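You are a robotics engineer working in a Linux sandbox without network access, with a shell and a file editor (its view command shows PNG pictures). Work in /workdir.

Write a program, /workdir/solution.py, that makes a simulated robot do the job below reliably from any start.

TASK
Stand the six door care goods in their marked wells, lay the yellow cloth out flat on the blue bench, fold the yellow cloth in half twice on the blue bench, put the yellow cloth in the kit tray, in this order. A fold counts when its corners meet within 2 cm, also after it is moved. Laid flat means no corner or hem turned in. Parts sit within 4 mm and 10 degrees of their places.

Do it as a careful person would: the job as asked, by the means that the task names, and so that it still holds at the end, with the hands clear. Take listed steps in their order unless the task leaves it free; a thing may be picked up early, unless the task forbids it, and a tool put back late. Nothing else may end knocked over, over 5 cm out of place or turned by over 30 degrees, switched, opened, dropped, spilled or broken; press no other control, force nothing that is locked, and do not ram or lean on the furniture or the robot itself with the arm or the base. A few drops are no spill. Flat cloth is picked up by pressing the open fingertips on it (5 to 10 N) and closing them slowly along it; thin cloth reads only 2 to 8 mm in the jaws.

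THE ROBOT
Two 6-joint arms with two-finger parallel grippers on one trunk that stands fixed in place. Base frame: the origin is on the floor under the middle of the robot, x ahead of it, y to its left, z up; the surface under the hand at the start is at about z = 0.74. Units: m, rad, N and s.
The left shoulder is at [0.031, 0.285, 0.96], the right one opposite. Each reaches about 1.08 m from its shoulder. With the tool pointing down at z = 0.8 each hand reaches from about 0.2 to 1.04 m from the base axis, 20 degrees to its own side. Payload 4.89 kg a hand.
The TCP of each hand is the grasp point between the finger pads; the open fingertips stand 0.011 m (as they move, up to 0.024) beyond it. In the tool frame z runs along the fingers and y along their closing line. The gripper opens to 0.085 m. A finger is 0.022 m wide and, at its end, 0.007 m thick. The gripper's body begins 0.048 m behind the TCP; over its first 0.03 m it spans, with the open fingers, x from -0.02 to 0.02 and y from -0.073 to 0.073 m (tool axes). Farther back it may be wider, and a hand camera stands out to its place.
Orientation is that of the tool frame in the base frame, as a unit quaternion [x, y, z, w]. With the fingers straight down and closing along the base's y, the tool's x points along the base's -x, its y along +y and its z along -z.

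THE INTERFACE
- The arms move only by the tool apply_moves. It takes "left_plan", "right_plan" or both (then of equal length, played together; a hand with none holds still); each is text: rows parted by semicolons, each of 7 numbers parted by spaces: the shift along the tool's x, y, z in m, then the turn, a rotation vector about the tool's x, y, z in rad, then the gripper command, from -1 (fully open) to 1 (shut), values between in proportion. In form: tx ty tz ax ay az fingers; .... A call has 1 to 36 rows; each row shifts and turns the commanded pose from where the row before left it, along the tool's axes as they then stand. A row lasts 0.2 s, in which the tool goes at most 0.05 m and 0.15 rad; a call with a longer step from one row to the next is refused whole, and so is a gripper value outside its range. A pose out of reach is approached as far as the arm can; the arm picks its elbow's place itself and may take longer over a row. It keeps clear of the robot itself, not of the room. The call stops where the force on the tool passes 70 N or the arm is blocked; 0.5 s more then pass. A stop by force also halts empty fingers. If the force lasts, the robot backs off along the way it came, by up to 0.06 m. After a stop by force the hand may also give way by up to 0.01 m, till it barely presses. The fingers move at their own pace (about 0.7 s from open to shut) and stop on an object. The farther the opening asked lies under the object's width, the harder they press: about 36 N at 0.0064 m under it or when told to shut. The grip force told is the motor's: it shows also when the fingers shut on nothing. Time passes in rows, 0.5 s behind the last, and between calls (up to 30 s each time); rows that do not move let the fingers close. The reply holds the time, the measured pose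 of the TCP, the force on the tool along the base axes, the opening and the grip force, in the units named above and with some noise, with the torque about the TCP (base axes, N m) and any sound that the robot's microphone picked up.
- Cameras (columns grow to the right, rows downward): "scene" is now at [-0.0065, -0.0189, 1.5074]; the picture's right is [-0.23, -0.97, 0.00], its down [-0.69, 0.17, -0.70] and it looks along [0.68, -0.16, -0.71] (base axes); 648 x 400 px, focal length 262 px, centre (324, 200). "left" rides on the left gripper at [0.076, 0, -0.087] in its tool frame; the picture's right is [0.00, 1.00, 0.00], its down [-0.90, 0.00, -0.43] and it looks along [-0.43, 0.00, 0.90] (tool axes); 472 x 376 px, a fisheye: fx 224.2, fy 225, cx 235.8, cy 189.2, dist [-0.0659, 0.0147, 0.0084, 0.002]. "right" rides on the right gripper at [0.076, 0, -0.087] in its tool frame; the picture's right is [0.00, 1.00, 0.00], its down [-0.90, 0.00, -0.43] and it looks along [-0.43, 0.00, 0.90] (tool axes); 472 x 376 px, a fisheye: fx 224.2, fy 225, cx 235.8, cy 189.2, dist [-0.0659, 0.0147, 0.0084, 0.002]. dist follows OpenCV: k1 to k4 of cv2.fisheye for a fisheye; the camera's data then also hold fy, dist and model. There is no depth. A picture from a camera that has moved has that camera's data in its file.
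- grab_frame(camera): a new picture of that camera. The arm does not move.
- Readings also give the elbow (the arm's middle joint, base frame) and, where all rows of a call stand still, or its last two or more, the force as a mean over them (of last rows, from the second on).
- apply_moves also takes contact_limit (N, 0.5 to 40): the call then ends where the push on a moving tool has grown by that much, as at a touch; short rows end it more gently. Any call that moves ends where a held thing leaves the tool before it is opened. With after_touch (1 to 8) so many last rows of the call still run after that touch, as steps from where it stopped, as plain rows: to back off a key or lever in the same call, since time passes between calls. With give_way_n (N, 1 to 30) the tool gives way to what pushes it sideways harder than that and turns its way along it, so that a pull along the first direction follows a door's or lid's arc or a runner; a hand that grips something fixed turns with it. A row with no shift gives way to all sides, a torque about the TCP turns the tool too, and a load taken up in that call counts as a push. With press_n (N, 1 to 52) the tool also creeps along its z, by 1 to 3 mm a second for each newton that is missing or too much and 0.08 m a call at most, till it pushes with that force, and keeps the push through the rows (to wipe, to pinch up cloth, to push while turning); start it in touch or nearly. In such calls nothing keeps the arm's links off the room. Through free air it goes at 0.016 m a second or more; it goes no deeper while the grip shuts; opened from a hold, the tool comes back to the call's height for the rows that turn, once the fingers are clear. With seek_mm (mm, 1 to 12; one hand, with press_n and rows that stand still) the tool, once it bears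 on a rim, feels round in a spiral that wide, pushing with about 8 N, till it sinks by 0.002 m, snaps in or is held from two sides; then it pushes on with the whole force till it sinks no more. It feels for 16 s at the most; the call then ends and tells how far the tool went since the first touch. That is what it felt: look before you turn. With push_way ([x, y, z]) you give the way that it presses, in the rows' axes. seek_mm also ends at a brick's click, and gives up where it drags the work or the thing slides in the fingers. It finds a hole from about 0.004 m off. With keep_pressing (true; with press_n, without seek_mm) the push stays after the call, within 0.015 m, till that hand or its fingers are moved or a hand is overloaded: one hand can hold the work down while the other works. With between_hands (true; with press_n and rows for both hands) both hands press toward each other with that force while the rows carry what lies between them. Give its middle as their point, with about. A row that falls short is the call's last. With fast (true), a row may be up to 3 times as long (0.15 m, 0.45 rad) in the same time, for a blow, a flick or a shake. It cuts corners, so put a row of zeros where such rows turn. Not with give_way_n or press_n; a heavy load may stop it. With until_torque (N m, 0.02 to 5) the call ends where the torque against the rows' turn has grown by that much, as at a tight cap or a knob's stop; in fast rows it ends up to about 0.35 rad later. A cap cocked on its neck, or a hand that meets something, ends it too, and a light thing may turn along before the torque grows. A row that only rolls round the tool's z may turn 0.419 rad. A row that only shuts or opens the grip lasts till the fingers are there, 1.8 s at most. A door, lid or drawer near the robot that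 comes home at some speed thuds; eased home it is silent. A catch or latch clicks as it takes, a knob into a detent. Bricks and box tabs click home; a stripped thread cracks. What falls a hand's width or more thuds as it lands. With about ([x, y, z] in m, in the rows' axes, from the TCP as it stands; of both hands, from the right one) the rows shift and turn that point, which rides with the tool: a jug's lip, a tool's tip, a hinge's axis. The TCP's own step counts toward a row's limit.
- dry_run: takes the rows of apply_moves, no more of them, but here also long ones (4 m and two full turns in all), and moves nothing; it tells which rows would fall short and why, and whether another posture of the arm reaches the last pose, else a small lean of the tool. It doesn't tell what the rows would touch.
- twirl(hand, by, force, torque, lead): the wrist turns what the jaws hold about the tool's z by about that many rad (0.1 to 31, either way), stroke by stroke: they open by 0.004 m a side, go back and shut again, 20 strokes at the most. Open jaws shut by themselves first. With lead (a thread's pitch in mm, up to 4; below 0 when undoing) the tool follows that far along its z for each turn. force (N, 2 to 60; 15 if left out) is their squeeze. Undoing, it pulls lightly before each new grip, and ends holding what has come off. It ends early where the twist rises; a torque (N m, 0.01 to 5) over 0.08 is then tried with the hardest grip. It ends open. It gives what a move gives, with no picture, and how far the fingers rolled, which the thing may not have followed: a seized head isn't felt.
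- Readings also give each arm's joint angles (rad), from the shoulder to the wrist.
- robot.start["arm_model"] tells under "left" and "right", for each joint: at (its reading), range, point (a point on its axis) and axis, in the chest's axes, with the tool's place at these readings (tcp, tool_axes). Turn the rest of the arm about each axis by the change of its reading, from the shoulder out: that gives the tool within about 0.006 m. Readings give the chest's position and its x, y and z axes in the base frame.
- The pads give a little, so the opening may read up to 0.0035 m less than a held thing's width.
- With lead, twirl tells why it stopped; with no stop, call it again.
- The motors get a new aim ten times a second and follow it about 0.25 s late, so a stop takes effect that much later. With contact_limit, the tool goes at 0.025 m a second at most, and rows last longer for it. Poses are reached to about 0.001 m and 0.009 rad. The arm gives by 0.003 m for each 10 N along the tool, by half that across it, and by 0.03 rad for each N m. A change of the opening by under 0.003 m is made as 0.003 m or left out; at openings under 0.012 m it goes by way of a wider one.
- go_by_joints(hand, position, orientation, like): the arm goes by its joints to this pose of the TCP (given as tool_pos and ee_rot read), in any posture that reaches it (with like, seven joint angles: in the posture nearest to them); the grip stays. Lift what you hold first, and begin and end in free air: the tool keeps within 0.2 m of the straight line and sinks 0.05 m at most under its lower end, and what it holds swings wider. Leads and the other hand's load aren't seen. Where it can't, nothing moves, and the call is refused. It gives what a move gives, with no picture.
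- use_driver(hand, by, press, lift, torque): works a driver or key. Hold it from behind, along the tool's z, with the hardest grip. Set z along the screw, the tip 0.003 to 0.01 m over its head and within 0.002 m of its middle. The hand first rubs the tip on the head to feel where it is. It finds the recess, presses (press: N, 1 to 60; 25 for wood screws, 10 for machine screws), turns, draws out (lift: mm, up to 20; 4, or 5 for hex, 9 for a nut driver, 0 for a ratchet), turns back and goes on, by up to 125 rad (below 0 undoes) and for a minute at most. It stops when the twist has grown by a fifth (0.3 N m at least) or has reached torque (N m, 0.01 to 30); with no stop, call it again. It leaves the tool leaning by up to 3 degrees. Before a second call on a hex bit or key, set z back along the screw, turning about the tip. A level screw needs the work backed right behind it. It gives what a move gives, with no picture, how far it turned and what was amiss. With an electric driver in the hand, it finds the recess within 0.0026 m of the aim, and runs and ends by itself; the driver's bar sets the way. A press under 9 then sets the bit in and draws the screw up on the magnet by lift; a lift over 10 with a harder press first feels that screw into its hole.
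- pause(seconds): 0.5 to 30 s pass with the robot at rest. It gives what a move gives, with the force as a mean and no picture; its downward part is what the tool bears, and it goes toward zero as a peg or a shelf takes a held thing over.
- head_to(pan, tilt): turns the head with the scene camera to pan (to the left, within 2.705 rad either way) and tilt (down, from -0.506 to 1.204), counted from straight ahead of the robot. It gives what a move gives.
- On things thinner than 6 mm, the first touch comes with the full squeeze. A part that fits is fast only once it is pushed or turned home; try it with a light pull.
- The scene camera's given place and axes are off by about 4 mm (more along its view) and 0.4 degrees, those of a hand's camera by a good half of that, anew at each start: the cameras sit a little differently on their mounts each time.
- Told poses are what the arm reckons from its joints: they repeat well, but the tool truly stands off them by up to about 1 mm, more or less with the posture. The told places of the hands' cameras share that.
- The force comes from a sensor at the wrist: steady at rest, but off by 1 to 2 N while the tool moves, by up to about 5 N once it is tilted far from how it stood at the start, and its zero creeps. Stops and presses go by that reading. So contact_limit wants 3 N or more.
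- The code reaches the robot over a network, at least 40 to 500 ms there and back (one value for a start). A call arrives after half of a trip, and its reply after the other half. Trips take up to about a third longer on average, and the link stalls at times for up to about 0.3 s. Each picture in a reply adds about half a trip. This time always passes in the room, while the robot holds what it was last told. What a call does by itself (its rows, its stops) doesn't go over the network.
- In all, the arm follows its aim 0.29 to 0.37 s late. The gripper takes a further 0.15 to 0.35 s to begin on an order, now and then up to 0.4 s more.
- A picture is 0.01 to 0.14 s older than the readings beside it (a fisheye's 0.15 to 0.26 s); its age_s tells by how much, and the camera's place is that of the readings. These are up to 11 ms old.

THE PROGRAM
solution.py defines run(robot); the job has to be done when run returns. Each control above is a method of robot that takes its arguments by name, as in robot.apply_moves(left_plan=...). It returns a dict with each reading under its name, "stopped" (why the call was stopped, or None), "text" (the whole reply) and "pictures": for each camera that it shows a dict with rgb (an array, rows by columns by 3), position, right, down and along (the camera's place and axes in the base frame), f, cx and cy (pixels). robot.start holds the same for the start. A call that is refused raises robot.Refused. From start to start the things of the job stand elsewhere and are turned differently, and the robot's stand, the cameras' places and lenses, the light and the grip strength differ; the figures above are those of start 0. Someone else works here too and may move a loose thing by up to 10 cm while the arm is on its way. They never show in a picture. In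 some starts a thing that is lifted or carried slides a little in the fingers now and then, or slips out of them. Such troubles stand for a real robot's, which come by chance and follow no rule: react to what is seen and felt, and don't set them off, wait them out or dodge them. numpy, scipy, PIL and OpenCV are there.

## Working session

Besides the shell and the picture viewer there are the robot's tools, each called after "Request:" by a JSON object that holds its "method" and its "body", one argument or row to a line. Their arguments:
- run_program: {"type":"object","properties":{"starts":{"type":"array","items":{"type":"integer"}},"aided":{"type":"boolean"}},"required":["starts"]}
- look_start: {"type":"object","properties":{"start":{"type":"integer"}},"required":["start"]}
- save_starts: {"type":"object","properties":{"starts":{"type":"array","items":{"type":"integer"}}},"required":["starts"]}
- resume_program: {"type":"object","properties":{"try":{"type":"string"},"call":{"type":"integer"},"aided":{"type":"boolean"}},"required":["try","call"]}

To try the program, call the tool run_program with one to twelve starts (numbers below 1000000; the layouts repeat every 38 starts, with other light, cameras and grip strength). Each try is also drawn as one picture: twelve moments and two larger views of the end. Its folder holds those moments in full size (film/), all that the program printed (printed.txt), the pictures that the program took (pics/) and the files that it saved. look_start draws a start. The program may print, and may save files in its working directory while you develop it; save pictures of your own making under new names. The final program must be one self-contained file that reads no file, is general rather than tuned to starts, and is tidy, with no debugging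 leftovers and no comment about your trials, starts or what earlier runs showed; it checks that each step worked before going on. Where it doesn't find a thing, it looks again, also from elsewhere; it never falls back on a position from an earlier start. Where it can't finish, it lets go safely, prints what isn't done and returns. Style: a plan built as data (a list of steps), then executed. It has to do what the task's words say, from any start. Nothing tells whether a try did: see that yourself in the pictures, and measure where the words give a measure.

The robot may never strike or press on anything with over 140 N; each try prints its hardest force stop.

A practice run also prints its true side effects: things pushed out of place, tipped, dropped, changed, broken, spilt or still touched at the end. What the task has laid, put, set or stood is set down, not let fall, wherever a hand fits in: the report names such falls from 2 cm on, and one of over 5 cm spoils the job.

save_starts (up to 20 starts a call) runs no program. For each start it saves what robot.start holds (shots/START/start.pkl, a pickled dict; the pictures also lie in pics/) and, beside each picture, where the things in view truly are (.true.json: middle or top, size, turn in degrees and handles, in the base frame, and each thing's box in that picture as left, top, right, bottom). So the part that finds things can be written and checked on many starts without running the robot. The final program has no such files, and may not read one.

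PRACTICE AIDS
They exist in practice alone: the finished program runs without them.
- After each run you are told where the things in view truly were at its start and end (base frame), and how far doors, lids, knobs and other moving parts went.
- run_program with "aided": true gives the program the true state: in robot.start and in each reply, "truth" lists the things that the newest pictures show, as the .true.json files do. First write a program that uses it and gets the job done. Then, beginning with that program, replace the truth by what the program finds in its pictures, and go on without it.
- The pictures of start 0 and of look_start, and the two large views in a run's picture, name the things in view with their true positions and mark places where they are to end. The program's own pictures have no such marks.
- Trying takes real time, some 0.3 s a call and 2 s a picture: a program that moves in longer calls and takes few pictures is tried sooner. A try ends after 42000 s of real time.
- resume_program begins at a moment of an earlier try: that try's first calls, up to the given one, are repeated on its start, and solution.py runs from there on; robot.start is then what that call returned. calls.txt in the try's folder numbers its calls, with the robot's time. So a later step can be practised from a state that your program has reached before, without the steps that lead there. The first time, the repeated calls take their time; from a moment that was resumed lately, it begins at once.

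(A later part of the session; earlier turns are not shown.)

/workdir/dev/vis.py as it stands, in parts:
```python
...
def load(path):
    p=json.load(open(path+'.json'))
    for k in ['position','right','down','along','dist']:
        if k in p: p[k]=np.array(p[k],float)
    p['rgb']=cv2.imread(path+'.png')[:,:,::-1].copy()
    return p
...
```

View /workdir/pics/m1.png

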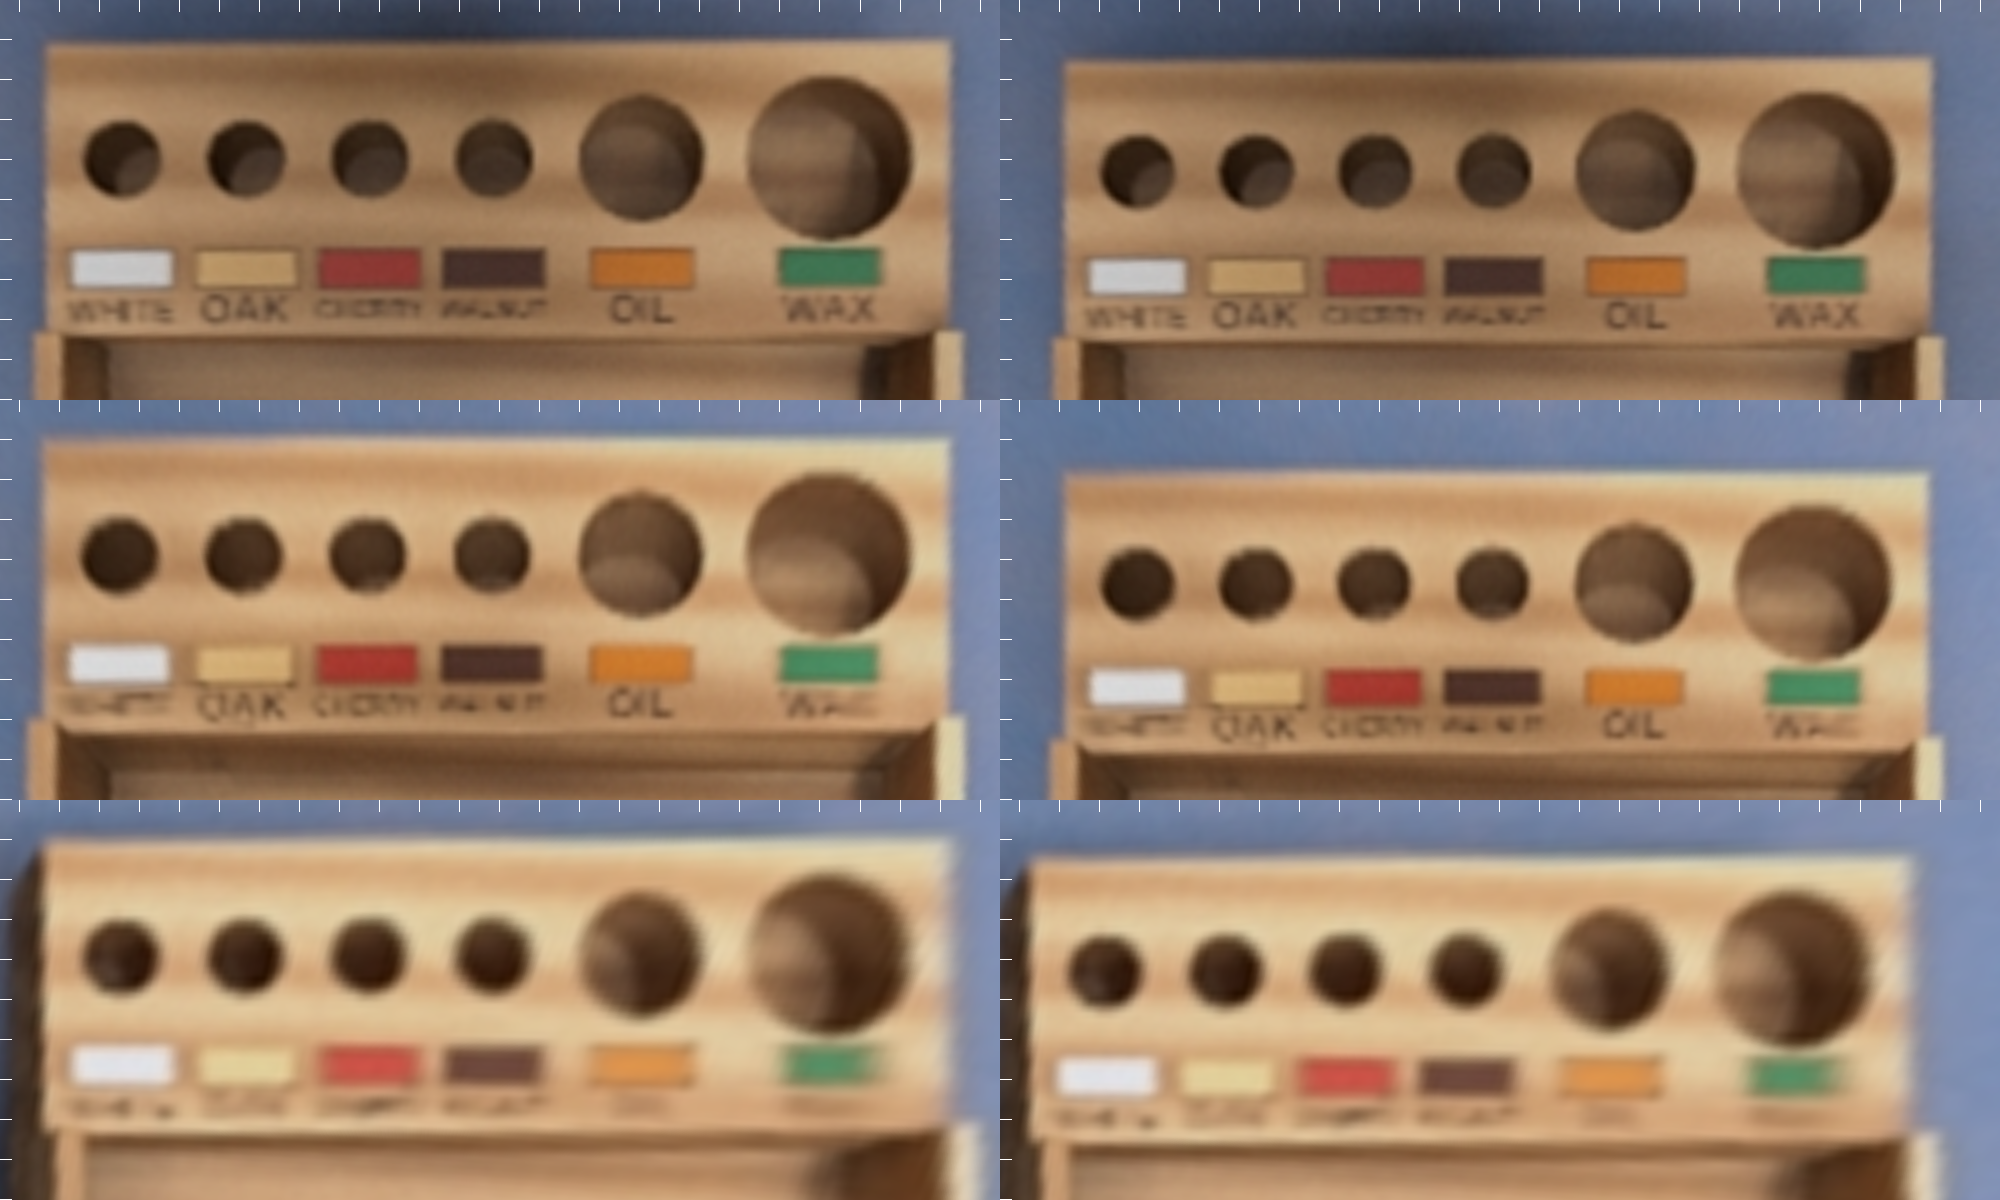

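```bash
cd /workdir; cat > dev/core0.py <<'E'
import pickle, time
import cv2
import numpy as np
from scipy.spatial.transform import Rotation as Rot

HANDS = ("left", "right")
OPEN = 0.085
Z = np.array([0.0, 0.0, 1.0])

def upright(yaw=0.0, lean=(0.0, 0.0, 0.0)):
    return (Rot.from_rotvec(lean) * Rot.from_euler("z", yaw)).as_matrix() @ np.diag([-1.0, 1.0, -1.0])

def tip_reach(gap):
    return 0.011 + 0.013 * (1 - (gap / OPEN) ** 2.2)

class Rig:
    def __init__(self, robot):
        self.robot = robot
        self.now = robot.start
        self.aim = {h: self.pose(h) for h in HANDS}
        self.gap = {h: (OPEN if self.now[h + "_grip_width"] > 0.08 else 0.0 if self.now[h + "_grip_width"] < 0.01 else self.now[h + "_grip_width"]) for h in HANDS}
        self.truth = robot.start.get("truth")
    def pose(self, h):
        return np.array(self.now[h + "_tool_pos"], float), Rot.from_quat(self.now[h + "_ee_rot"]).as_matrix()
    def width(self, h):
        return self.now[h + "_grip_width"]
    def force(self, h):
        return np.array(self.now[h + "_force"])
    def play(self, tracks, **opt):
        n = len(next(iter(tracks.values())))
        for k in range(0, n, 36):
            plans = {}
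            for h, track in tracks.items():
                p0, R0 = self.aim[h]
                rows = []
                for p, R, gap in track[k:k + 36]:
                    row = [*(R0.T @ (p - p0)), *Rot.from_matrix(R0.T @ R).as_rotvec(), 1 - 2 * gap / OPEN]
                    rows.append(" ".join(f"{v:.6f}" for v in row))
                    p0, R0 = p, R
                    self.gap[h] = gap
                self.aim[h] = (p0, R0)
                plans[h + "_plan"] = ";".join(rows)
            t = time.time()
            self.now = self.robot.apply_moves(**plans, **opt)
            self.truth = self.now.get("truth")
            extra = {k: v for k, v in self.now.items() if not any(w in k for w in ("_tool_pos", "ee_rot", "_force", "torque", "width", "joint", "elbow", "chest", "head", "truth", "pictures", "text")) and v is not None and k != 't'}
            for h in tracks:
                p, R = self.pose(h)
                print(f"  t={self.now['t']:.1f} {h[0]} {np.round(p,4)} err {np.round((p-self.aim[h][0])*1000,1)} {np.degrees(Rot.from_matrix(R@self.aim[h][1].T).magnitude()):.2f} w={self.width(h):.4f} F={self.force(h)} g={self.now[h+'_grasp_force']} {opt or ''} {extra or ''} ({time.time()-t:.0f}s)")
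            if self.now["stopped"] or "press_n" in opt:
                for h in tracks:
                    self.aim[h] = self.pose(h)
                if self.now["stopped"]:
                    return False
        return True
    def move(self, speed=0.2, rows=None, **kw):
        ways = {h: kw.pop(h) for h in HANDS if h in kw}
        ways = {h: w if isinstance(w, list) else [w] for h, w in ways.items()}
        last = {h: (*self.aim[h], self.gap[h]) for h in ways}
        tracks = {h: [] for h in ways}
        for leg in range(len(next(iter(ways.values())))):
            goal, n = {}, 1
            for h in ways:
                w = tuple(ways[h][leg]) + (None, None)
                p0, R0, g0 = last[h]
                goal[h] = (p0 if w[0] is None else np.array(w[0], float), R0 if w[1] is None else w[1], g0 if w[2] is None else w[2])
                turn = Rot.from_matrix(R0.T @ goal[h][1]).magnitude()
                n = max(n, int(np.ceil(np.linalg.norm(goal[h][0] - p0) / (0.2 * speed) - 1e-6)), int(np.ceil(turn / 0.14)))
            n = max(n, rows or 1)
            for h in ways:
                (p0, R0, g0), (p1, R1, g1) = last[h], goal[h]
                rv = Rot.from_matrix(R0.T @ R1).as_rotvec()
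                tracks[h] += [(p0 + (p1 - p0) * s, R0 @ Rot.from_rotvec(rv * s).as_matrix(), g0 + (g1 - g0) * s) for s in np.arange(1, n + 1) / n]
                last[h] = goal[h]
        return self.play(tracks, **kw)
    def look(self, cam):
        r = self.robot.grab_frame(camera=cam)
        self.truth = r.get("truth")
        return r["pictures"][cam]
    def cloth(self):
        for t in self.truth or []:
            if t["name"] == "yellow cloth":
                return t
    def tell(self, what=""):
        c = self.cloth()
        print("CLOTH", what, c and {k: v for k, v in c.items() if k not in ("name", "corners")})
E
cat > dev/exp1.py <<'E'
def pinch(rig, h, xy, yaw, gap=0.04, force=7, z=0.74):
    R = upright(yaw)
    rig.move(**{h: ([*xy, z + 0.10], R, gap)})
    rig.move(**{h: ([*xy, z + tip_reach(gap) + 0.012],)})
    rig.move(**{h: ([*xy, z + tip_reach(gap) - 0.01],)}, contact_limit=4)
    rig.move(**{h: (None,)}, rows=3, press_n=force)
    rig.move(**{h: (None, None, 0.0)}, rows=8, press_n=force)
    rig.move(**{h: (None,)}, rows=2)

def run(robot):
    rig = Rig(robot)
    robot.head_to(pan=0.0, tilt=0.6)
    rig.tell("start")
    c = rig.cloth(); K = np.array(c["own_corners"]); mid = np.array(c["centre"])
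    rig.move(left=([0.65, 0.35, 1.0], upright()), right=([mid[0], mid[1], 0.95], upright()))
    rig.move(right=(None,))
    rig.look("right")
    i = np.argmax(np.linalg.norm((K - mid)[:, :2], axis=1) - 5 * K[:, 2])
    d = (mid - K[i])[:2]; d /= np.linalg.norm(d)
    print("corner", i, K[i])
    pinch(rig, "right", K[i][:2] + 0.015 * d, 0.0)
    rig.look("right")
    p = rig.aim["right"][0]
    rig.move(right=(p + 0.1 * Z,), speed=0.1)
    rig.look("right"); rig.tell("lift")
    rig.move(right=([0.72, -0.05, 1.22],), left=([0.62, 0.35, 0.97], upright(0, (-1.0, 0, 0))))
    robot.pause(seconds=1.5)
    rig.look("scene"); rig.look("left"); rig.tell("hang")
    rig.move(right=([0.85, -0.05, 1.16],))
    rig.move(right=([0.62, -0.05, 0.80],), speed=0.1)
    rig.look("scene"); rig.look("left"); rig.tell("laid")
    rig.move(right=([0.62, -0.05, 0.77],), speed=0.1)
    rig.move(right=(None, None, 0.04))
    rig.move(right=([0.75, -0.05, 1.0],))
    rig.look("right"); rig.tell("free")
E
cat dev/core0.py dev/exp1.py > solution.py
cat > dev/mont.py <<'E'
import sys,glob,cv2,numpy as np,os
# usage: mont.py rundir[,rundir] cols scale [first last] [cam]
dirs=sys.argv[1].split(','); cols=int(sys.argv[2]); sc=float(sys.argv[3])
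a=int(sys.argv[4]) if len(sys.argv)>4 else 1; b=int(sys.argv[5]) if len(sys.argv)>5 else 10**6
cam=sys.argv[6] if len(sys.argv)>6 else ''
ims=[]
for d in dirs:
  d=glob.glob(f'/workdir/runs/{d}*')[0]
  for f in sorted(glob.glob(d+'/pics/*.png'),key=lambda f:int(os.path.basename(f).split('_')[0])):
    n=int(os.path.basename(f).split('_')[0])
    if a<=n<=b and cam in os.path.basename(f):
        im=cv2.imread(f)
        if im.shape[1]>500: im=im[12:388,88:560]
        im=cv2.resize(im,(int(472*sc),int(376*sc)),interpolation=cv2.INTER_AREA if sc<1 else cv2.INTER_CUBIC)
        cv2.putText(im,os.path.basename(f)[:-4],(3,14),0,0.5,(0,255,0),1); ims.append(im)
while len(ims)%cols: ims.append(ims[0]*0)
cv2.imwrite('/workdir/pics/m.png',np.vstack([np.hstack(ims[i:i+cols]) for i in range(0,len(ims),cols)]))
print(len(ims))
E
```

```text
(no output)
```

Request:
{"method": "run_program", "body": {
  "starts": [4,5],
  "aided": true
}}

```text
start 4: the program ran to its end; ended at 48 s after 25 calls; force stops 0; side effects: polishing cloth on the floor; picture: runs/004_start4/film.png
truly, at the start (base frame, m): white wax stick middle [0.82, 0.347, 0.767], turned -83.0 degrees; beige wax stick middle [0.751, 0.383, 0.767], turned -8.0 degrees; red wax stick middle [0.736, 0.305, 0.767], turned -149.0 degrees; brown wax stick middle [0.804, 0.265, 0.767], turned -114.0 degrees; door oil bottle middle [0.752, 0.456, 0.78], turned 20.0 degrees; green wax tin middle [0.677, 0.27, 0.757], turned 14.0 degrees; yellow cloth middle [0.811, -0.033, 0.755], its own corners [[0.724, 0.029, 0.741], [0.707, -0.053, 0.749], [0.887, -0.078, 0.741], [0.89, 0.059, 0.741]], 36% lying open; blue bench top [0.84, -0.08, 0.74], turned -90.0 degrees; kit tray top [0.762, -0.33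, 0.746], turned -90.0 degrees; care kit leaflet middle [0.954, 0.301, 0.873], turned -91.0 degrees; kit tray middle [0.795, -0.33, 0.755], turned -90.0 degrees
truly, at the end (base frame, m): white wax stick middle [0.82, 0.347, 0.767], turned -83.0 degrees; beige wax stick middle [0.751, 0.383, 0.767], turned -8.0 degrees; red wax stick middle [0.736, 0.305, 0.767], turned -149.0 degrees; brown wax stick middle [0.804, 0.265, 0.767], turned -114.0 degrees; door oil bottle middle [0.752, 0.456, 0.78], turned 20.0 degrees; green wax tin middle [0.677, 0.27, 0.757], turned 14.0 degrees; yellow cloth middle [0.631, -0.148, 0.007], its own corners [[0.753, -0.236, 0.001], [0.479, -0.167, 0.001], [0.546, -0.01, 0.001], [0.702, -0.156, 0.006]], 43% lying open; blue bench top [0.84, -0.08, 0.74], turned -90.0 degrees; kit tray top [0.762, -0.33, 0.746], turned -90.0 degrees; care kit leaflet middle [0.954, 0.301, 0.873], turned -91.0 degrees
05 F=[ 0.  -0.1  0.4] g=0.1 {'contact_limit': 4}  (3s)
  t=14.0 r [0.8585 0.0228 0.7764] err [-21.7 -24.8  24.9] 0.11 w=0.0405 F=[0.  0.1 0.7] g=0.0 {'press_n': 7} {'left_mean force': [0.36, 0.36, -0.48], 'right_mean force': [-0.22, -0.03, 0.52]} (6s)
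  t=18.9 r [0.8589 0.0233 0.7655] err [  0.4   0.5 -10.9] 0.34 w=0.0020 F=[-0.5 -0.7  7.4] g=39.5 {'press_n': 7} {'left_mean force': [0.37, 0.33, -0.46], 'right_mean force': [-0.22, -0.51, 5.88]} (43s)
  t=20.4 r [0.8589 0.0233 0.7655] err [0. 0. 0.] 0.00 w=0.0020 F=[-0.8 -0.6  7.1] g=39.8  {'left_mean force': [0.36, 0.32, -0.43], 'right_mean force': [-0.52, -0.6, 7.36]} (16s)
  t=23.2 r [0.8573 0.0229 0.8619] err [-1.6 -0.4 -3.6] 0.23 w=0.0020 F=[ 0.   0.2 -0.5] g=39.8   (22s)
CLOTH lift {'centre': [0.814, -0.025, 0.769], 'top_z': 0.848, 'own_corners': [[0.723, 0.027, 0.741], [0.706, -0.053, 0.749], [0.903, -0.071, 0.741], [0.88, 0.039, 0.811]], 'lies_open': 0.37}
  t=27.9 l [0.6194 0.351  0.9707] err [-0.6  1.   0.7] 0.37 w=0.0853 F=[ 0.7  0.  -0.5] g=0.1   (36s)
  t=27.9 r [ 0.7195 -0.0477  1.2157] err [-0.5  2.3 -4.3] 0.47 w=0.0020 F=[ 0.1 -0.3  0.2] g=39.7   (36s)
CLOTH hang {'centre': [0.732, -0.049, 1.029], 'top_z': 1.202, 'own_corners': [[0.63, -0.057, 0.985], [0.738, -0.113, 0.849], [0.788, -0.04, 0.941], [0.743, -0.032, 1.165]], 'lies_open': 0.14}
  t=34.1 r [ 0.7288 -0.0485  1.2113] err [-121.2    1.5   51.3] 0.41 w=0.0020 F=[ 0.  -0.1  0. ] g=39.4  {'right hand out of reach, approached as far as the arm can': 'row 1 (row 1: joint 3 at its end (1 is at the shoulder); short by 0.024 m and 0.0 rad)'} (19s)
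  t=39.6 r [ 0.5007 -0.0494  0.8511] err [-119.3    0.6   51.1] 0.49 w=0.0020 F=[-0.1  0.   0.6] g=39.3   (50s)
CLOTH laid {'centre': [0.585, -0.072, 0.758], 'top_z': 0.838, 'own_corners': [[0.558, -0.01, 0.676], [0.684, -0.12, 0.744], [0.665, -0.034, 0.741], [0.523, -0.031, 0.802]], 'lies_open': 0.24}
  t=42.6 r [ 0.5012 -0.0494  0.8211] err [-118.8    0.6   51.1] 0.49 w=0.0020 F=[ 0.1 -0.1  0.5] g=39.6   (17s)
  t=44.5 r [ 0.5002 -0.0494  0.821 ] err [-119.8    0.6   51. ] 0.41 w=0.0400 F=[ 0.1 -0.2  0.3] g=0.1  {'left_mean force': [0.61, 0.77, -0.33], 'right_mean force': [0.07, -0.22, 0.41]} (18s)
  t=46.9 r [ 0.6289 -0.0496  1.052 ] err [-121.1    0.4   52. ] 0.41 w=0.0400 F=[-0.1  0.  -0.2] g=0.1   (9s)
CLOTH free {'centre': [0.631, -0.148, 0.007], 'top_z': 0.028, 'own_corners': [[0.753, -0.236, 0.001], [0.479, -0.167, 0.001], [0.546, -0.01, 0.001], [0.702, -0.156, 0.006]], 'lies_open': 0.43}

start 5: the program ran to its end; ended at 37 s after 25 calls; force stops 0; side effects: polishing cloth on the floor; picture: runs/004_start5/film.png
truly, at the start (base frame, m): white wax stick middle [0.793, 0.209, 0.767], turned -104.0 degrees; beige wax stick middle [0.789, 0.348, 0.767], turned -106.0 degrees; red wax stick middle [0.678, 0.265, 0.767], turned 48.0 degrees; brown wax stick middle [0.823, 0.45, 0.767], turned -98.0 degrees; door oil bottle middle [0.838, 0.254, 0.78], turned 2.0 degrees; green wax tin middle [0.717, 0.356, 0.757], turned -126.0 degrees; yellow cloth middle [0.799, -0.073, 0.757], its own corners [[0.697, -0.037, 0.741], [0.706, -0.121, 0.749], [0.876, -0.061, 0.741], [0.825, 0.031, 0.741]], 30% lying open; blue bench top [0.84, -0.08, 0.74], turned -90.0 degrees; kit tray top [0.762, -0.33, 0.746], turned -90.0 degrees; kit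 tray middle [0.795, -0.33, 0.755], turned -90.0 degrees
truly, at the end (base frame, m): white wax stick middle [0.793, 0.209, 0.767], turned -104.0 degrees; beige wax stick middle [0.789, 0.348, 0.767], turned -106.0 degrees; red wax stick middle [0.678, 0.265, 0.767], turned 48.0 degrees; brown wax stick middle [0.823, 0.45, 0.767], turned -98.0 degrees; door oil bottle middle [0.838, 0.254, 0.78], turned 2.0 degrees; green wax tin middle [0.717, 0.356, 0.757], turned -126.0 degrees; yellow cloth middle [0.571, -0.102, 0.009], its own corners [[0.683, -0.103, 0.001], [0.526, -0.147, 0.006], [0.427, -0.187, 0.001], [0.532, -0.02, 0.022]], 33% lying open; blue bench top [0.84, -0.08, 0.74], turned -90.0 degrees; kit tray top [0.762, -0.33, 0.746], turned -90.0 degrees; care kit leaflet middle [0.986, 0.307, 0.873], turned -88.0 degrees; kit tray middle [0.795, -0.33, 0.755], turned -90.0 degrees
he row's line, as far along as the tool got"} (9s)
  t=10.4 r [ 0.7116 -0.0415  0.7637] err [ 0.2  0.1 -0.3] 0.20 w=0.0400 F=[-0.9  0.2  6.3] g=1.4 {'press_n': 7} {'left_mean force': [0.26, -0.3, -0.08], 'right_mean force': [-0.86, 0.12, 5.2]} (9s)
  t=15.6 r [ 0.7121 -0.0421  0.7694] err [ 0.5 -0.6  5.7] 0.56 w=0.0019 F=[ 2.2 -0.7  9.9] g=39.8 {'press_n': 7} {'left_mean force': [0.29, -0.31, -0.09], 'right_mean force': [0.8, -1.1, 8.4]} (54s)
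  t=16.8 r [ 0.7122 -0.0421  0.7694] err [0.1 0.  0. ] 0.00 w=0.0019 F=[ 2.1 -0.9  9.8] g=39.5  {'left_mean force': [0.28, -0.28, -0.08], 'right_mean force': [2.17, -0.86, 9.87]} (13s)
  t=18.8 r [ 0.7115 -0.0423  0.8644] err [-0.6 -0.2 -5. ] 0.81 w=0.0019 F=[ 0.1 -0.2 -0.1] g=39.9   (20s)
CLOTH lift {'centre': [0.79, -0.061, 0.775], 'top_z': 0.87, 'own_corners': [[0.671, -0.046, 0.853], [0.699, -0.107, 0.748], [0.878, -0.061, 0.741], [0.828, 0.034, 0.741]], 'lies_open': 0.32}
  t=21.7 l [0.6207 0.3508 0.9704] err [0.7 0.8 0.4] 0.38 w=0.0853 F=[ 0.2  0.3 -1.5] g=0.0   (29s)
  t=21.7 r [ 0.7227 -0.0495  1.215 ] err [ 2.7  0.5 -5. ] 0.74 w=0.0019 F=[-0.2  0.4 -0.3] g=39.9   (29s)
CLOTH hang {'centre': [0.747, -0.04, 1.056], 'top_z': 1.217, 'own_corners': [[0.683, -0.053, 1.204], [0.716, -0.055, 0.977], [0.732, -0.09, 0.873], [0.733, -0.048, 1.004]], 'lies_open': 0.09}
  t=25.4 r [ 0.7318 -0.0504  1.2085] err [-118.2   -0.4   48.5] 0.57 w=0.0019 F=[ 0.  -0.1 -0.3] g=39.9  {'right hand out of reach, approached as far as the arm can': 'row 1 (row 1: joint 3 at its end (1 is at the shoulder); short by 0.025 m and 0.0 rad)'} (12s)
  t=30.6 r [ 0.5004 -0.0516  0.8482] err [-119.6   -1.6   48.2] 0.58 w=0.0019 F=[-0.1 -0.1  0.2] g=39.7   (60s)
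CLOTH laid {'centre': [0.594, -0.059, 0.771], 'top_z': 0.852, 'own_corners': [[0.461, -0.057, 0.838], [0.573, -0.047, 0.742], [0.66, -0.093, 0.741], [0.6, -0.011, 0.741]], 'lies_open': 0.18}
  t=32.4 r [ 0.5005 -0.0517  0.8183] err [-119.5   -1.7   48.3] 0.58 w=0.0019 F=[ 0.1 -0.1  0.2] g=39.8   (17s)
  t=34.1 r [ 0.5005 -0.0517  0.8184] err [-119.5   -1.7   48.4] 0.58 w=0.0400 F=[-0.2  0.1  0.3] g=0.1  {'left_mean force': [0.03, 0.25, -1.39], 'right_mean force': [-0.05, 0.04, 0.28]} (20s)
  t=36.2 r [ 0.6312 -0.0514  1.0481] err [-118.8   -1.4   48.1] 0.58 w=0.0400 F=[ 0.1  0.3 -0.3] g=0.0   (8s)
CLOTH free {'centre': [0.571, -0.102, 0.009], 'top_z': 0.048, 'own_corners': [[0.683, -0.103, 0.001], [0.526, -0.147, 0.006], [0.427, -0.187, 0.001], [0.532, -0.02, 0.022]], 'lies_open': 0.33}
```

```bash
cd /workdir; ls runs; cat runs/*start4/printed.txt | cut -c1-260; python3 dev/mont.py 004,005 4 1
```

```text
003_start0
004_start4
004_start5
CLOTH start {'centre': [0.811, -0.033, 0.755], 'top_z': 0.791, 'own_corners': [[0.724, 0.029, 0.741], [0.707, -0.053, 0.749], [0.887, -0.078, 0.741], [0.89, 0.059, 0.741]], 'lies_open': 0.36}
  t=4.3 l [0.6494 0.3506 1.0009] err [-0.6  0.6  0.9] 0.11 w=0.0853 F=[ 0.4 -0.2 -0.8] g=0.0   (4s)
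  t=4.3 r [ 0.8104 -0.0328  0.9501] err [-0.6  0.2  0.1] 0.16 w=0.0853 F=[-0.4  0.1  0.4] g=0.0   (4s)
  t=5.6 r [ 0.8104 -0.0337  0.9503] err [-0.6 -0.7  0.3] 0.00 w=0.0853 F=[0.  0.  0.3] g=0.0  {'left_mean force': [0.15, -0.16, -1.2], 'right_mean force': [-0.02, -0.02, 0.1]} (2s)
corner 3 [0.89  0.059 0.741]
  t=8.3 r [0.858  0.0231 0.872 ] err [-22.2 -24.5  32. ] 0.11 w=0.0512 F=[0.4 0.2 0.1] g=0.0  {'right hand out of reach, approached as far as the arm can': 'row 3 (row 3: joint 3 at its end (1 is at the shoulder); short by 0.008 m and 0.0 rad)'} (3s)
  t=10.4 r [0.8584 0.0227 0.8064] err [-21.8 -24.9  32.9] 0.11 w=0.0405 F=[-0.1  0.2  0.6] g=0.2   (3s)
  t=12.3 r [0.8582 0.0235 0.7846] err [-22.  -24.1  33.1] 0.11 w=0.0405 F=[ 0.  -0.1  0.4] g=0.1 {'contact_limit': 4}  (3s)
  t=14.0 r [0.8585 0.0228 0.7764] err [-21.7 -24.8  24.9] 0.11 w=0.0405 F=[0.  0.1 0.7] g=0.0 {'press_n': 7} {'left_mean force': [0.36, 0.36, -0.48], 'right_mean force': [-0.22, -0.03, 0.52]} (6s)
  t=18.9 r [0.8589 0.0233 0.7655] err [  0.4   0.5 -10.9] 0.34 w=0.0020 F=[-0.5 -0.7  7.4] g=39.5 {'press_n': 7} {'left_mean force': [0.37, 0.33, -0.46], 'right_mean force': [-0.22, -0.51, 5.88]} (43s)
  t=20.4 r [0.8589 0.0233 0.7655] err [0. 0. 0.] 0.00 w=0.0020 F=[-0.8 -0.6  7.1] g=39.8  {'left_mean force': [0.36, 0.32, -0.43], 'right_mean force': [-0.52, -0.6, 7.36]} (16s)
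  t=23.2 r [0.8573 0.0229 0.8619] err [-1.6 -0.4 -3.6] 0.23 w=0.0020 F=[ 0.   0.2 -0.5] g=39.8   (22s)
CLOTH lift {'centre': [0.814, -0.025, 0.769], 'top_z': 0.848, 'own_corners': [[0.723, 0.027, 0.741], [0.706, -0.053, 0.749], [0.903, -0.071, 0.741], [0.88, 0.039, 0.811]], 'lies_open': 0.37}
  t=27.9 l [0.6194 0.351  0.9707] err [-0.6  1.   0.7] 0.37 w=0.0853 F=[ 0.7  0.  -0.5] g=0.1   (36s)
  t=27.9 r [ 0.7195 -0.0477  1.2157] err [-0.5  2.3 -4.3] 0.47 w=0.0020 F=[ 0.1 -0.3  0.2] g=39.7   (36s)
CLOTH hang {'centre': [0.732, -0.049, 1.029], 'top_z': 1.202, 'own_corners': [[0.63, -0.057, 0.985], [0.738, -0.113, 0.849], [0.788, -0.04, 0.941], [0.743, -0.032, 1.165]], 'lies_open': 0.14}
  t=34.1 r [ 0.7288 -0.0485  1.2113] err [-121.2    1.5   51.3] 0.41 w=0.0020 F=[ 0.  -0.1  0. ] g=39.4  {'right hand out of reach, approached as far as the arm can': 'row 1 (row 1: joint 3 at its end (1 is at the shoulder); short by 0.024 m and 0.0 rad)'} (19
  t=39.6 r [ 0.5007 -0.0494  0.8511] err [-119.3    0.6   51.1] 0.49 w=0.0020 F=[-0.1  0.   0.6] g=39.3   (50s)
CLOTH laid {'centre': [0.585, -0.072, 0.758], 'top_z': 0.838, 'own_corners': [[0.558, -0.01, 0.676], [0.684, -0.12, 0.744], [0.665, -0.034, 0.741], [0.523, -0.031, 0.802]], 'lies_open': 0.24}
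  t=42.6 r [ 0.5012 -0.0494  0.8211] err [-118.8    0.6   51.1] 0.49 w=0.0020 F=[ 0.1 -0.1  0.5] g=39.6   (17s)
  t=44.5 r [ 0.5002 -0.0494  0.821 ] err [-119.8    0.6   51. ] 0.41 w=0.0400 F=[ 0.1 -0.2  0.3] g=0.1  {'left_mean force': [0.61, 0.77, -0.33], 'right_mean force': [0.07, -0.22, 0.41]} (18s)
  t=46.9 r [ 0.6289 -0.0496  1.052 ] err [-121.1    0.4   52. ] 0.41 w=0.0400 F=[-0.1  0.  -0.2] g=0.1   (9s)
CLOTH free {'centre': [0.631, -0.148, 0.007], 'top_z': 0.028, 'own_corners': [[0.753, -0.236, 0.001], [0.479, -0.167, 0.001], [0.546, -0.01, 0.001], [0.702, -0.156, 0.006]], 'lies_open': 0.43}Traceback (most recent call last):
  File "/workdir/dev/mont.py", line 8, in <module>
    d=glob.glob(f'/workdir/runs/{d}*')[0]
      ~~~~~~~~~~~~~~~~~~~~~~~~~~~~~~~~^^^
IndexError: list index out of range
```

```bash
cd /workdir; python3 dev/mont.py 004_start4,004_start5 4 1; grep -v "^CLOTH" runs/004_start5/printed.txt | head -6 | cut -c1-500; cat runs/004_start5/calls.txt | tr '\n' ';'
```

```text
16
  t=3.6 l [0.6504 0.3504 1.0003] err [0.4 0.4 0.3] 0.28 w=0.0853 F=[-0.1  0.1  0. ] g=0.1   (3s)
  t=3.6 r [ 0.7985 -0.0723  0.95  ] err [-0.5  0.7  0. ] 0.16 w=0.0853 F=[-0.5 -0.1  0. ] g=0.0   (3s)
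  t=4.6 r [ 0.7986 -0.0727  0.9495] err [-0.4  0.3 -0.5] 0.00 w=0.0853 F=[-0.2  0.2 -0.1] g=0.0  {'left_mean force': [0.2, -0.12, -0.17], 'right_mean force': [-0.02, -0.14, 0.09]} (2s)
corner 0 [ 0.697 -0.037  0.741]
  t=6.4 r [ 0.7101 -0.0417  0.8401] err [-1.   0.3  0.1] 0.11 w=0.0400 F=[0.4 0.3 0.1] g=0.1   (3s)
  t=7.5 r [ 0.7106 -0.0419  0.7735] err [-0.5  0.1 -0. ] 0.11 w=0.0400 F=[-0.2  0.3  0.6] g=0.1   (4s)
1 1.2 s head_to;2 3.6 s apply_moves;3 4.6 s apply_moves;4 4.7 s grab_frame;5 6.4 s apply_moves;6 7.5 s apply_moves;7 9.1 s apply_moves;8 10.4 s apply_moves;9 15.6 s apply_moves;10 16.8 s apply_moves;11 16.9 s grab_frame;12 18.8 s apply_moves;13 18.9 s grab_frame;14 21.7 s apply_moves;15 23.9 s pause;16 24.1 s grab_frame;17 24.3 s grab_frame;18 25.4 s apply_moves;19 30.6 s apply_moves;20 30.7 s grab_frame;21 31.0 s grab_frame;22 32.4 s apply_moves;23 34.1 s apply_moves;24 36.2 s apply_moves;25 36.4 s grab_frame;
```

View /workdir/pics/m.png

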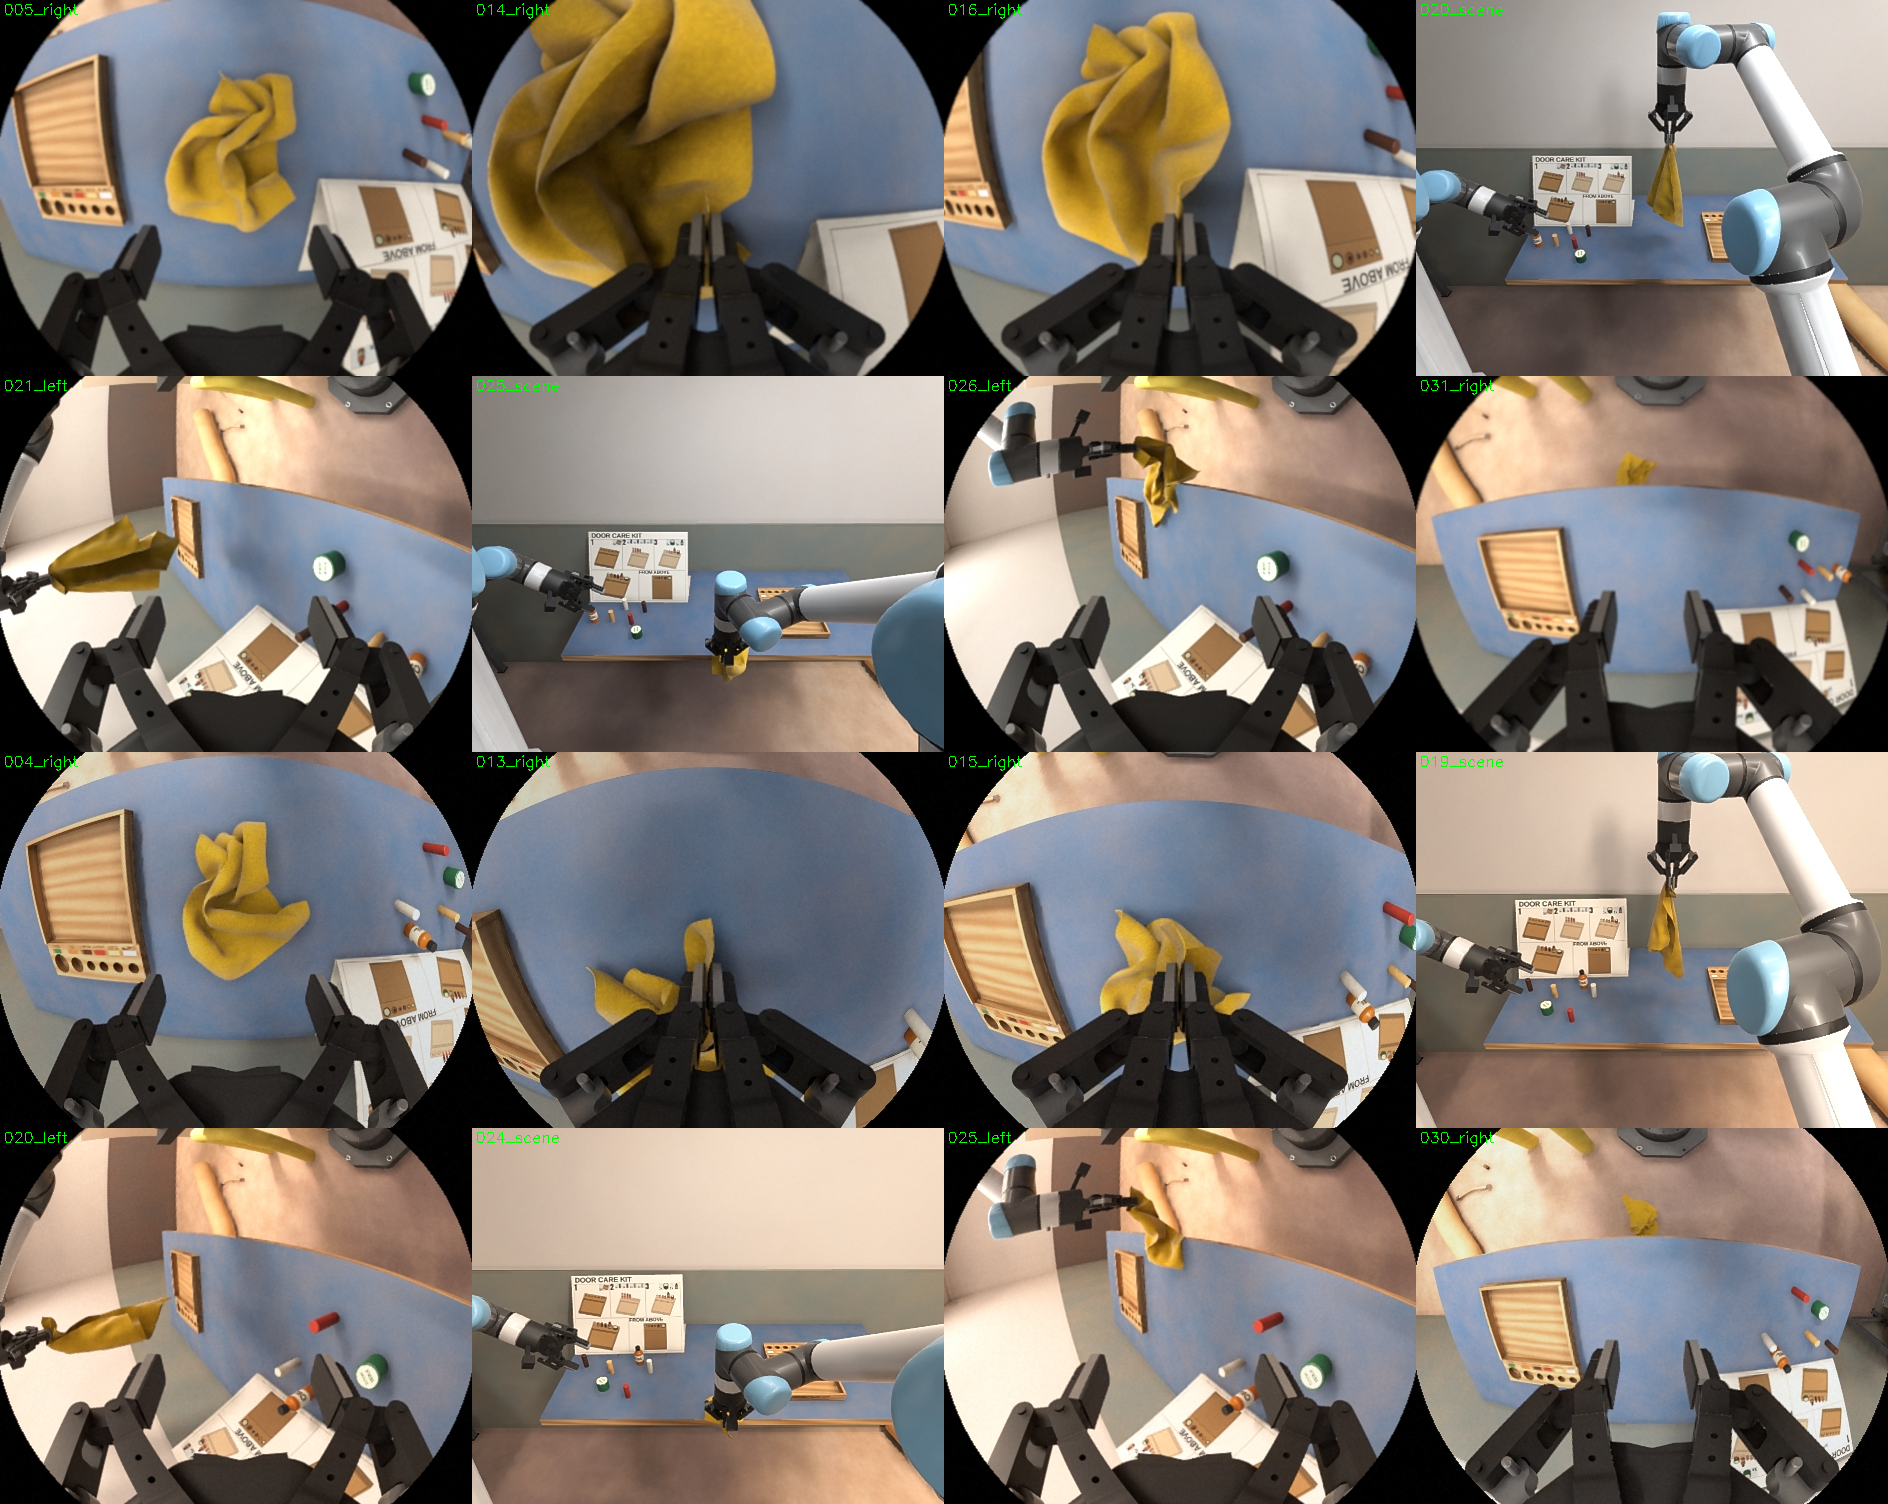

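```bash
cd /workdir; grep -h -o "{'contact_limit.*" runs/004_start5/printed.txt | cut -c1-600; python3 - <<'E'
import re
s=open('dev/core0.py').read()
s=s.replace('''class Rig:''','''def spare(h, p, R):
    """How much farther the arm could stretch in this pose (m)."""
    side = 1 if h == "left" else -1
    w = np.asarray(p, float) - 0.242 * R[:, 2] - [0.06, 0.42 * side, 0.96]
    a = np.arctan2(w[1], w[0]) + side * np.arcsin(min(1.0, 0.134 / np.hypot(w[0], w[1])))
    n = np.array([-np.sin(a), np.cos(a), 0.0])
    k = np.cross(R[:, 2], n)
    w = w - 0.1 * k / np.linalg.norm(k)
    return 0.8165 - np.linalg.norm(w - n * (w @ n))

class Rig:''')
s=s.replace('''            if self.now["stopped"] or "press_n" in opt:
                for h in tracks:
                    self.aim[h] = self.pose(h)
                if self.now["stopped"]:
                    return False
''','''            for h in tracks:
                p, R = self.pose(h)
                if self.now["stopped"] or "press_n" in opt or np.linalg.norm(p - self.aim[h][0]) > 0.0025 or Rot.from_matrix(R @ self.aim[h][1].T).magnitude() > 0.015:
                    self.aim[h] = (p, R)
            if self.now["stopped"]:
                return False
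''')
s=s.replace('''"head", "truth"''','''"head", "mean force", "truth"''')
s=s.replace("{extra or ''}","{str(extra)[:150] if extra else ''}")
open('dev/core0.py','w').write(s)
E
python3 - <<'E'
import sys; sys.path.insert(0,'/workdir/dev')
from core0 import *
print(spare('right',[0.858,0.0231,0.872],upright()),spare('right',[0.7288,-0.0485,1.2113],upright()),spare('right',[0.8503,-0.1006,0.9492],upright()), 0.8165-np.sqrt(.425**2+.392**2+2*.425*.392*np.cos(.623)))
import pickle
print({s:tuple(pickle.load(open(f'/workdir/shots/{s}/start.pkl','rb'))['left_tool_pos'][:2]) for s in [2,4,5,8,10,13,34,36]})
E
cat > dev/exp2.py <<'E'
def pinch(rig, spots, gap=0.03, force=7, z=0.74, mode="press"):
    rig.move(**{h: [([*xy, z + 0.09], R, gap), ([*xy, z + tip_reach(gap) + 0.008],)] for h, (xy, R) in spots.items()})
    still = {h: (None,) for h in spots}
    if mode == "press":
        rig.move(**still, rows=4, press_n=force)
        rig.move(**{h: (None, None, 0.0) for h in spots}, rows=4, press_n=force)
    else:
        rig.move(**still, rows=4, press_n=force)
        tracks = {}
        for h in spots:
            p, R = rig.aim[h]
            tracks[h] = [(p + Z * (tip_reach(g) - tip_reach(gap)), R, g) for g in np.linspace(gap, 0, 6)[1:]]
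            tracks[h] += tracks[h][-1:] * 2
        rig.play(tracks)

def run(robot):
    rig = Rig(robot)
    robot.head_to(pan=0.0, tilt=0.65)
    rig.tell("start")
    key = round(robot.start["left_tool_pos"][0] * 1e4)
    yaw = [0.0, np.pi / 2][key % 2]; mode = ["press", "pos"][key // 2 % 2]
    print("VARIANT", yaw, mode)
    c = rig.cloth(); K = np.array(c["own_corners"]); mid = np.array(c["centre"])
    RL, RR = upright(-yaw), upright(yaw)
    rig.move(left=([0.65, 0.25, 1.0], RL), right=([mid[0] - 0.03, mid[1], 0.95], upright()))
    rig.look("right")
    def spot(i):
        K = np.array(rig.cloth()["own_corners"])
        d = (mid - K[i])[:2]; d /= np.linalg.norm(d)
        return K[i][:2] + 0.012 * d
    RL, RR = upright(yaw), upright(-yaw)
    s1 = spot(1)
    pinch(rig, {"right": (s1, RR)}, mode=mode)
    rig.move(right=[([*s1, 0.81],), ([s1[0] - 0.04, s1[1] - 0.10, 0.83],)], speed=0.15)
    rig.look("right"); rig.tell("one")
    s0 = spot(0)
    pinch(rig, {"left": (s0, RL)}, mode=mode)
    rig.move(left=[([*s0, 0.83],), ([0.70, 0.045, 1.10],)], right=[(None,), ([0.70, -0.175, 1.10],)], speed=0.2)
    rig.look("scene"); rig.tell("up")
    rig.move(left=([0.70, 0.085, 1.10],), right=([0.70, -0.215, 1.10],), contact_limit=3)
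    rig.look("scene"); rig.tell("taut")
    w = (rig.aim["left"][0][1] - rig.aim["right"][0][1] - 0.012) / 2
    print("half width", w)
    def both(x, z, lean):
        return {h: ([x, -0.065 + s * w, z], upright(s * yaw, (0, -lean, 0))) for h, s in (("left", 1), ("right", -1))}
    way = [both(0.93, 1.09, 0.5), both(0.92, 1.04, 0.45), both(0.85, 0.93, 0.25), both(0.74, 0.82, 0.0), both(0.63, 0.775, 0.0), both(0.625, 0.767, 0.0)]
    rig.move(**{h: [p[h] for p in way] for h in HANDS}, speed=0.15)
    rig.look("scene"); rig.tell("down")
    rig.move(**{h: [(None, None, 0.03), (None,), (None,), (None,), (rig.aim[h][0] + 0.06 * Z,)] for h in HANDS})
    rig.move(left=([0.62, 0.25, 0.98], upright(), OPEN), right=([0.78, -0.065, 1.0], upright(), OPEN))
    rig.look("right"); rig.tell("free")
E
cat dev/core0.py dev/exp2.py > solution.py
```

```text
{'contact_limit': 4} {'stopped': "stopped in row 1 (right hand): the force on the tool changed by as much as was asked; the commanded pose now lies on the row's line, as far along as the tool got", 'stopped in row 1 (right hand)': "the force on the tool changed by as much as was asked; the commanded pose now lies on the row's line, as far along as the tool got"} (9s)
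-0.0010122936956572515 -0.002065417323728558 0.039501265442344335 0.03875243198307321
{2: (0.5749, 0.2626), 4: (0.6443, 0.3089), 5: (0.5633, 0.2388), 8: (0.6815, 0.297), 10: (0.6334, 0.2988), 13: (0.5541, 0.3061), 34: (0.5617, 0.292), 36: (0.528, 0.1862)}
```

```bash
cd /workdir; python3 - <<'E'
s=open('dev/exp2.py').read()
s=s.replace('''yaw = [0.0, np.pi / 2][key % 2]; mode = ["press", "pos"][key // 2 % 2]''','''k = [5749, 6443, 5633, 6815, 6334, 5541, 5617, 5280].index(key)
    yaw = [0.0, -np.pi / 2][k % 2]; mode = ["press", "pos"][k // 2 % 2]''')
s=s.replace("    RL, RR = upright(-yaw), upright(yaw)\n    rig.move(left=([0.65","    RL, RR = upright(yaw), upright(-yaw)\n    rig.move(left=([0.65")
open('dev/exp2.py','w').write(s)
E
cat dev/core0.py dev/exp2.py > solution.py
```

```text
(no output)
```

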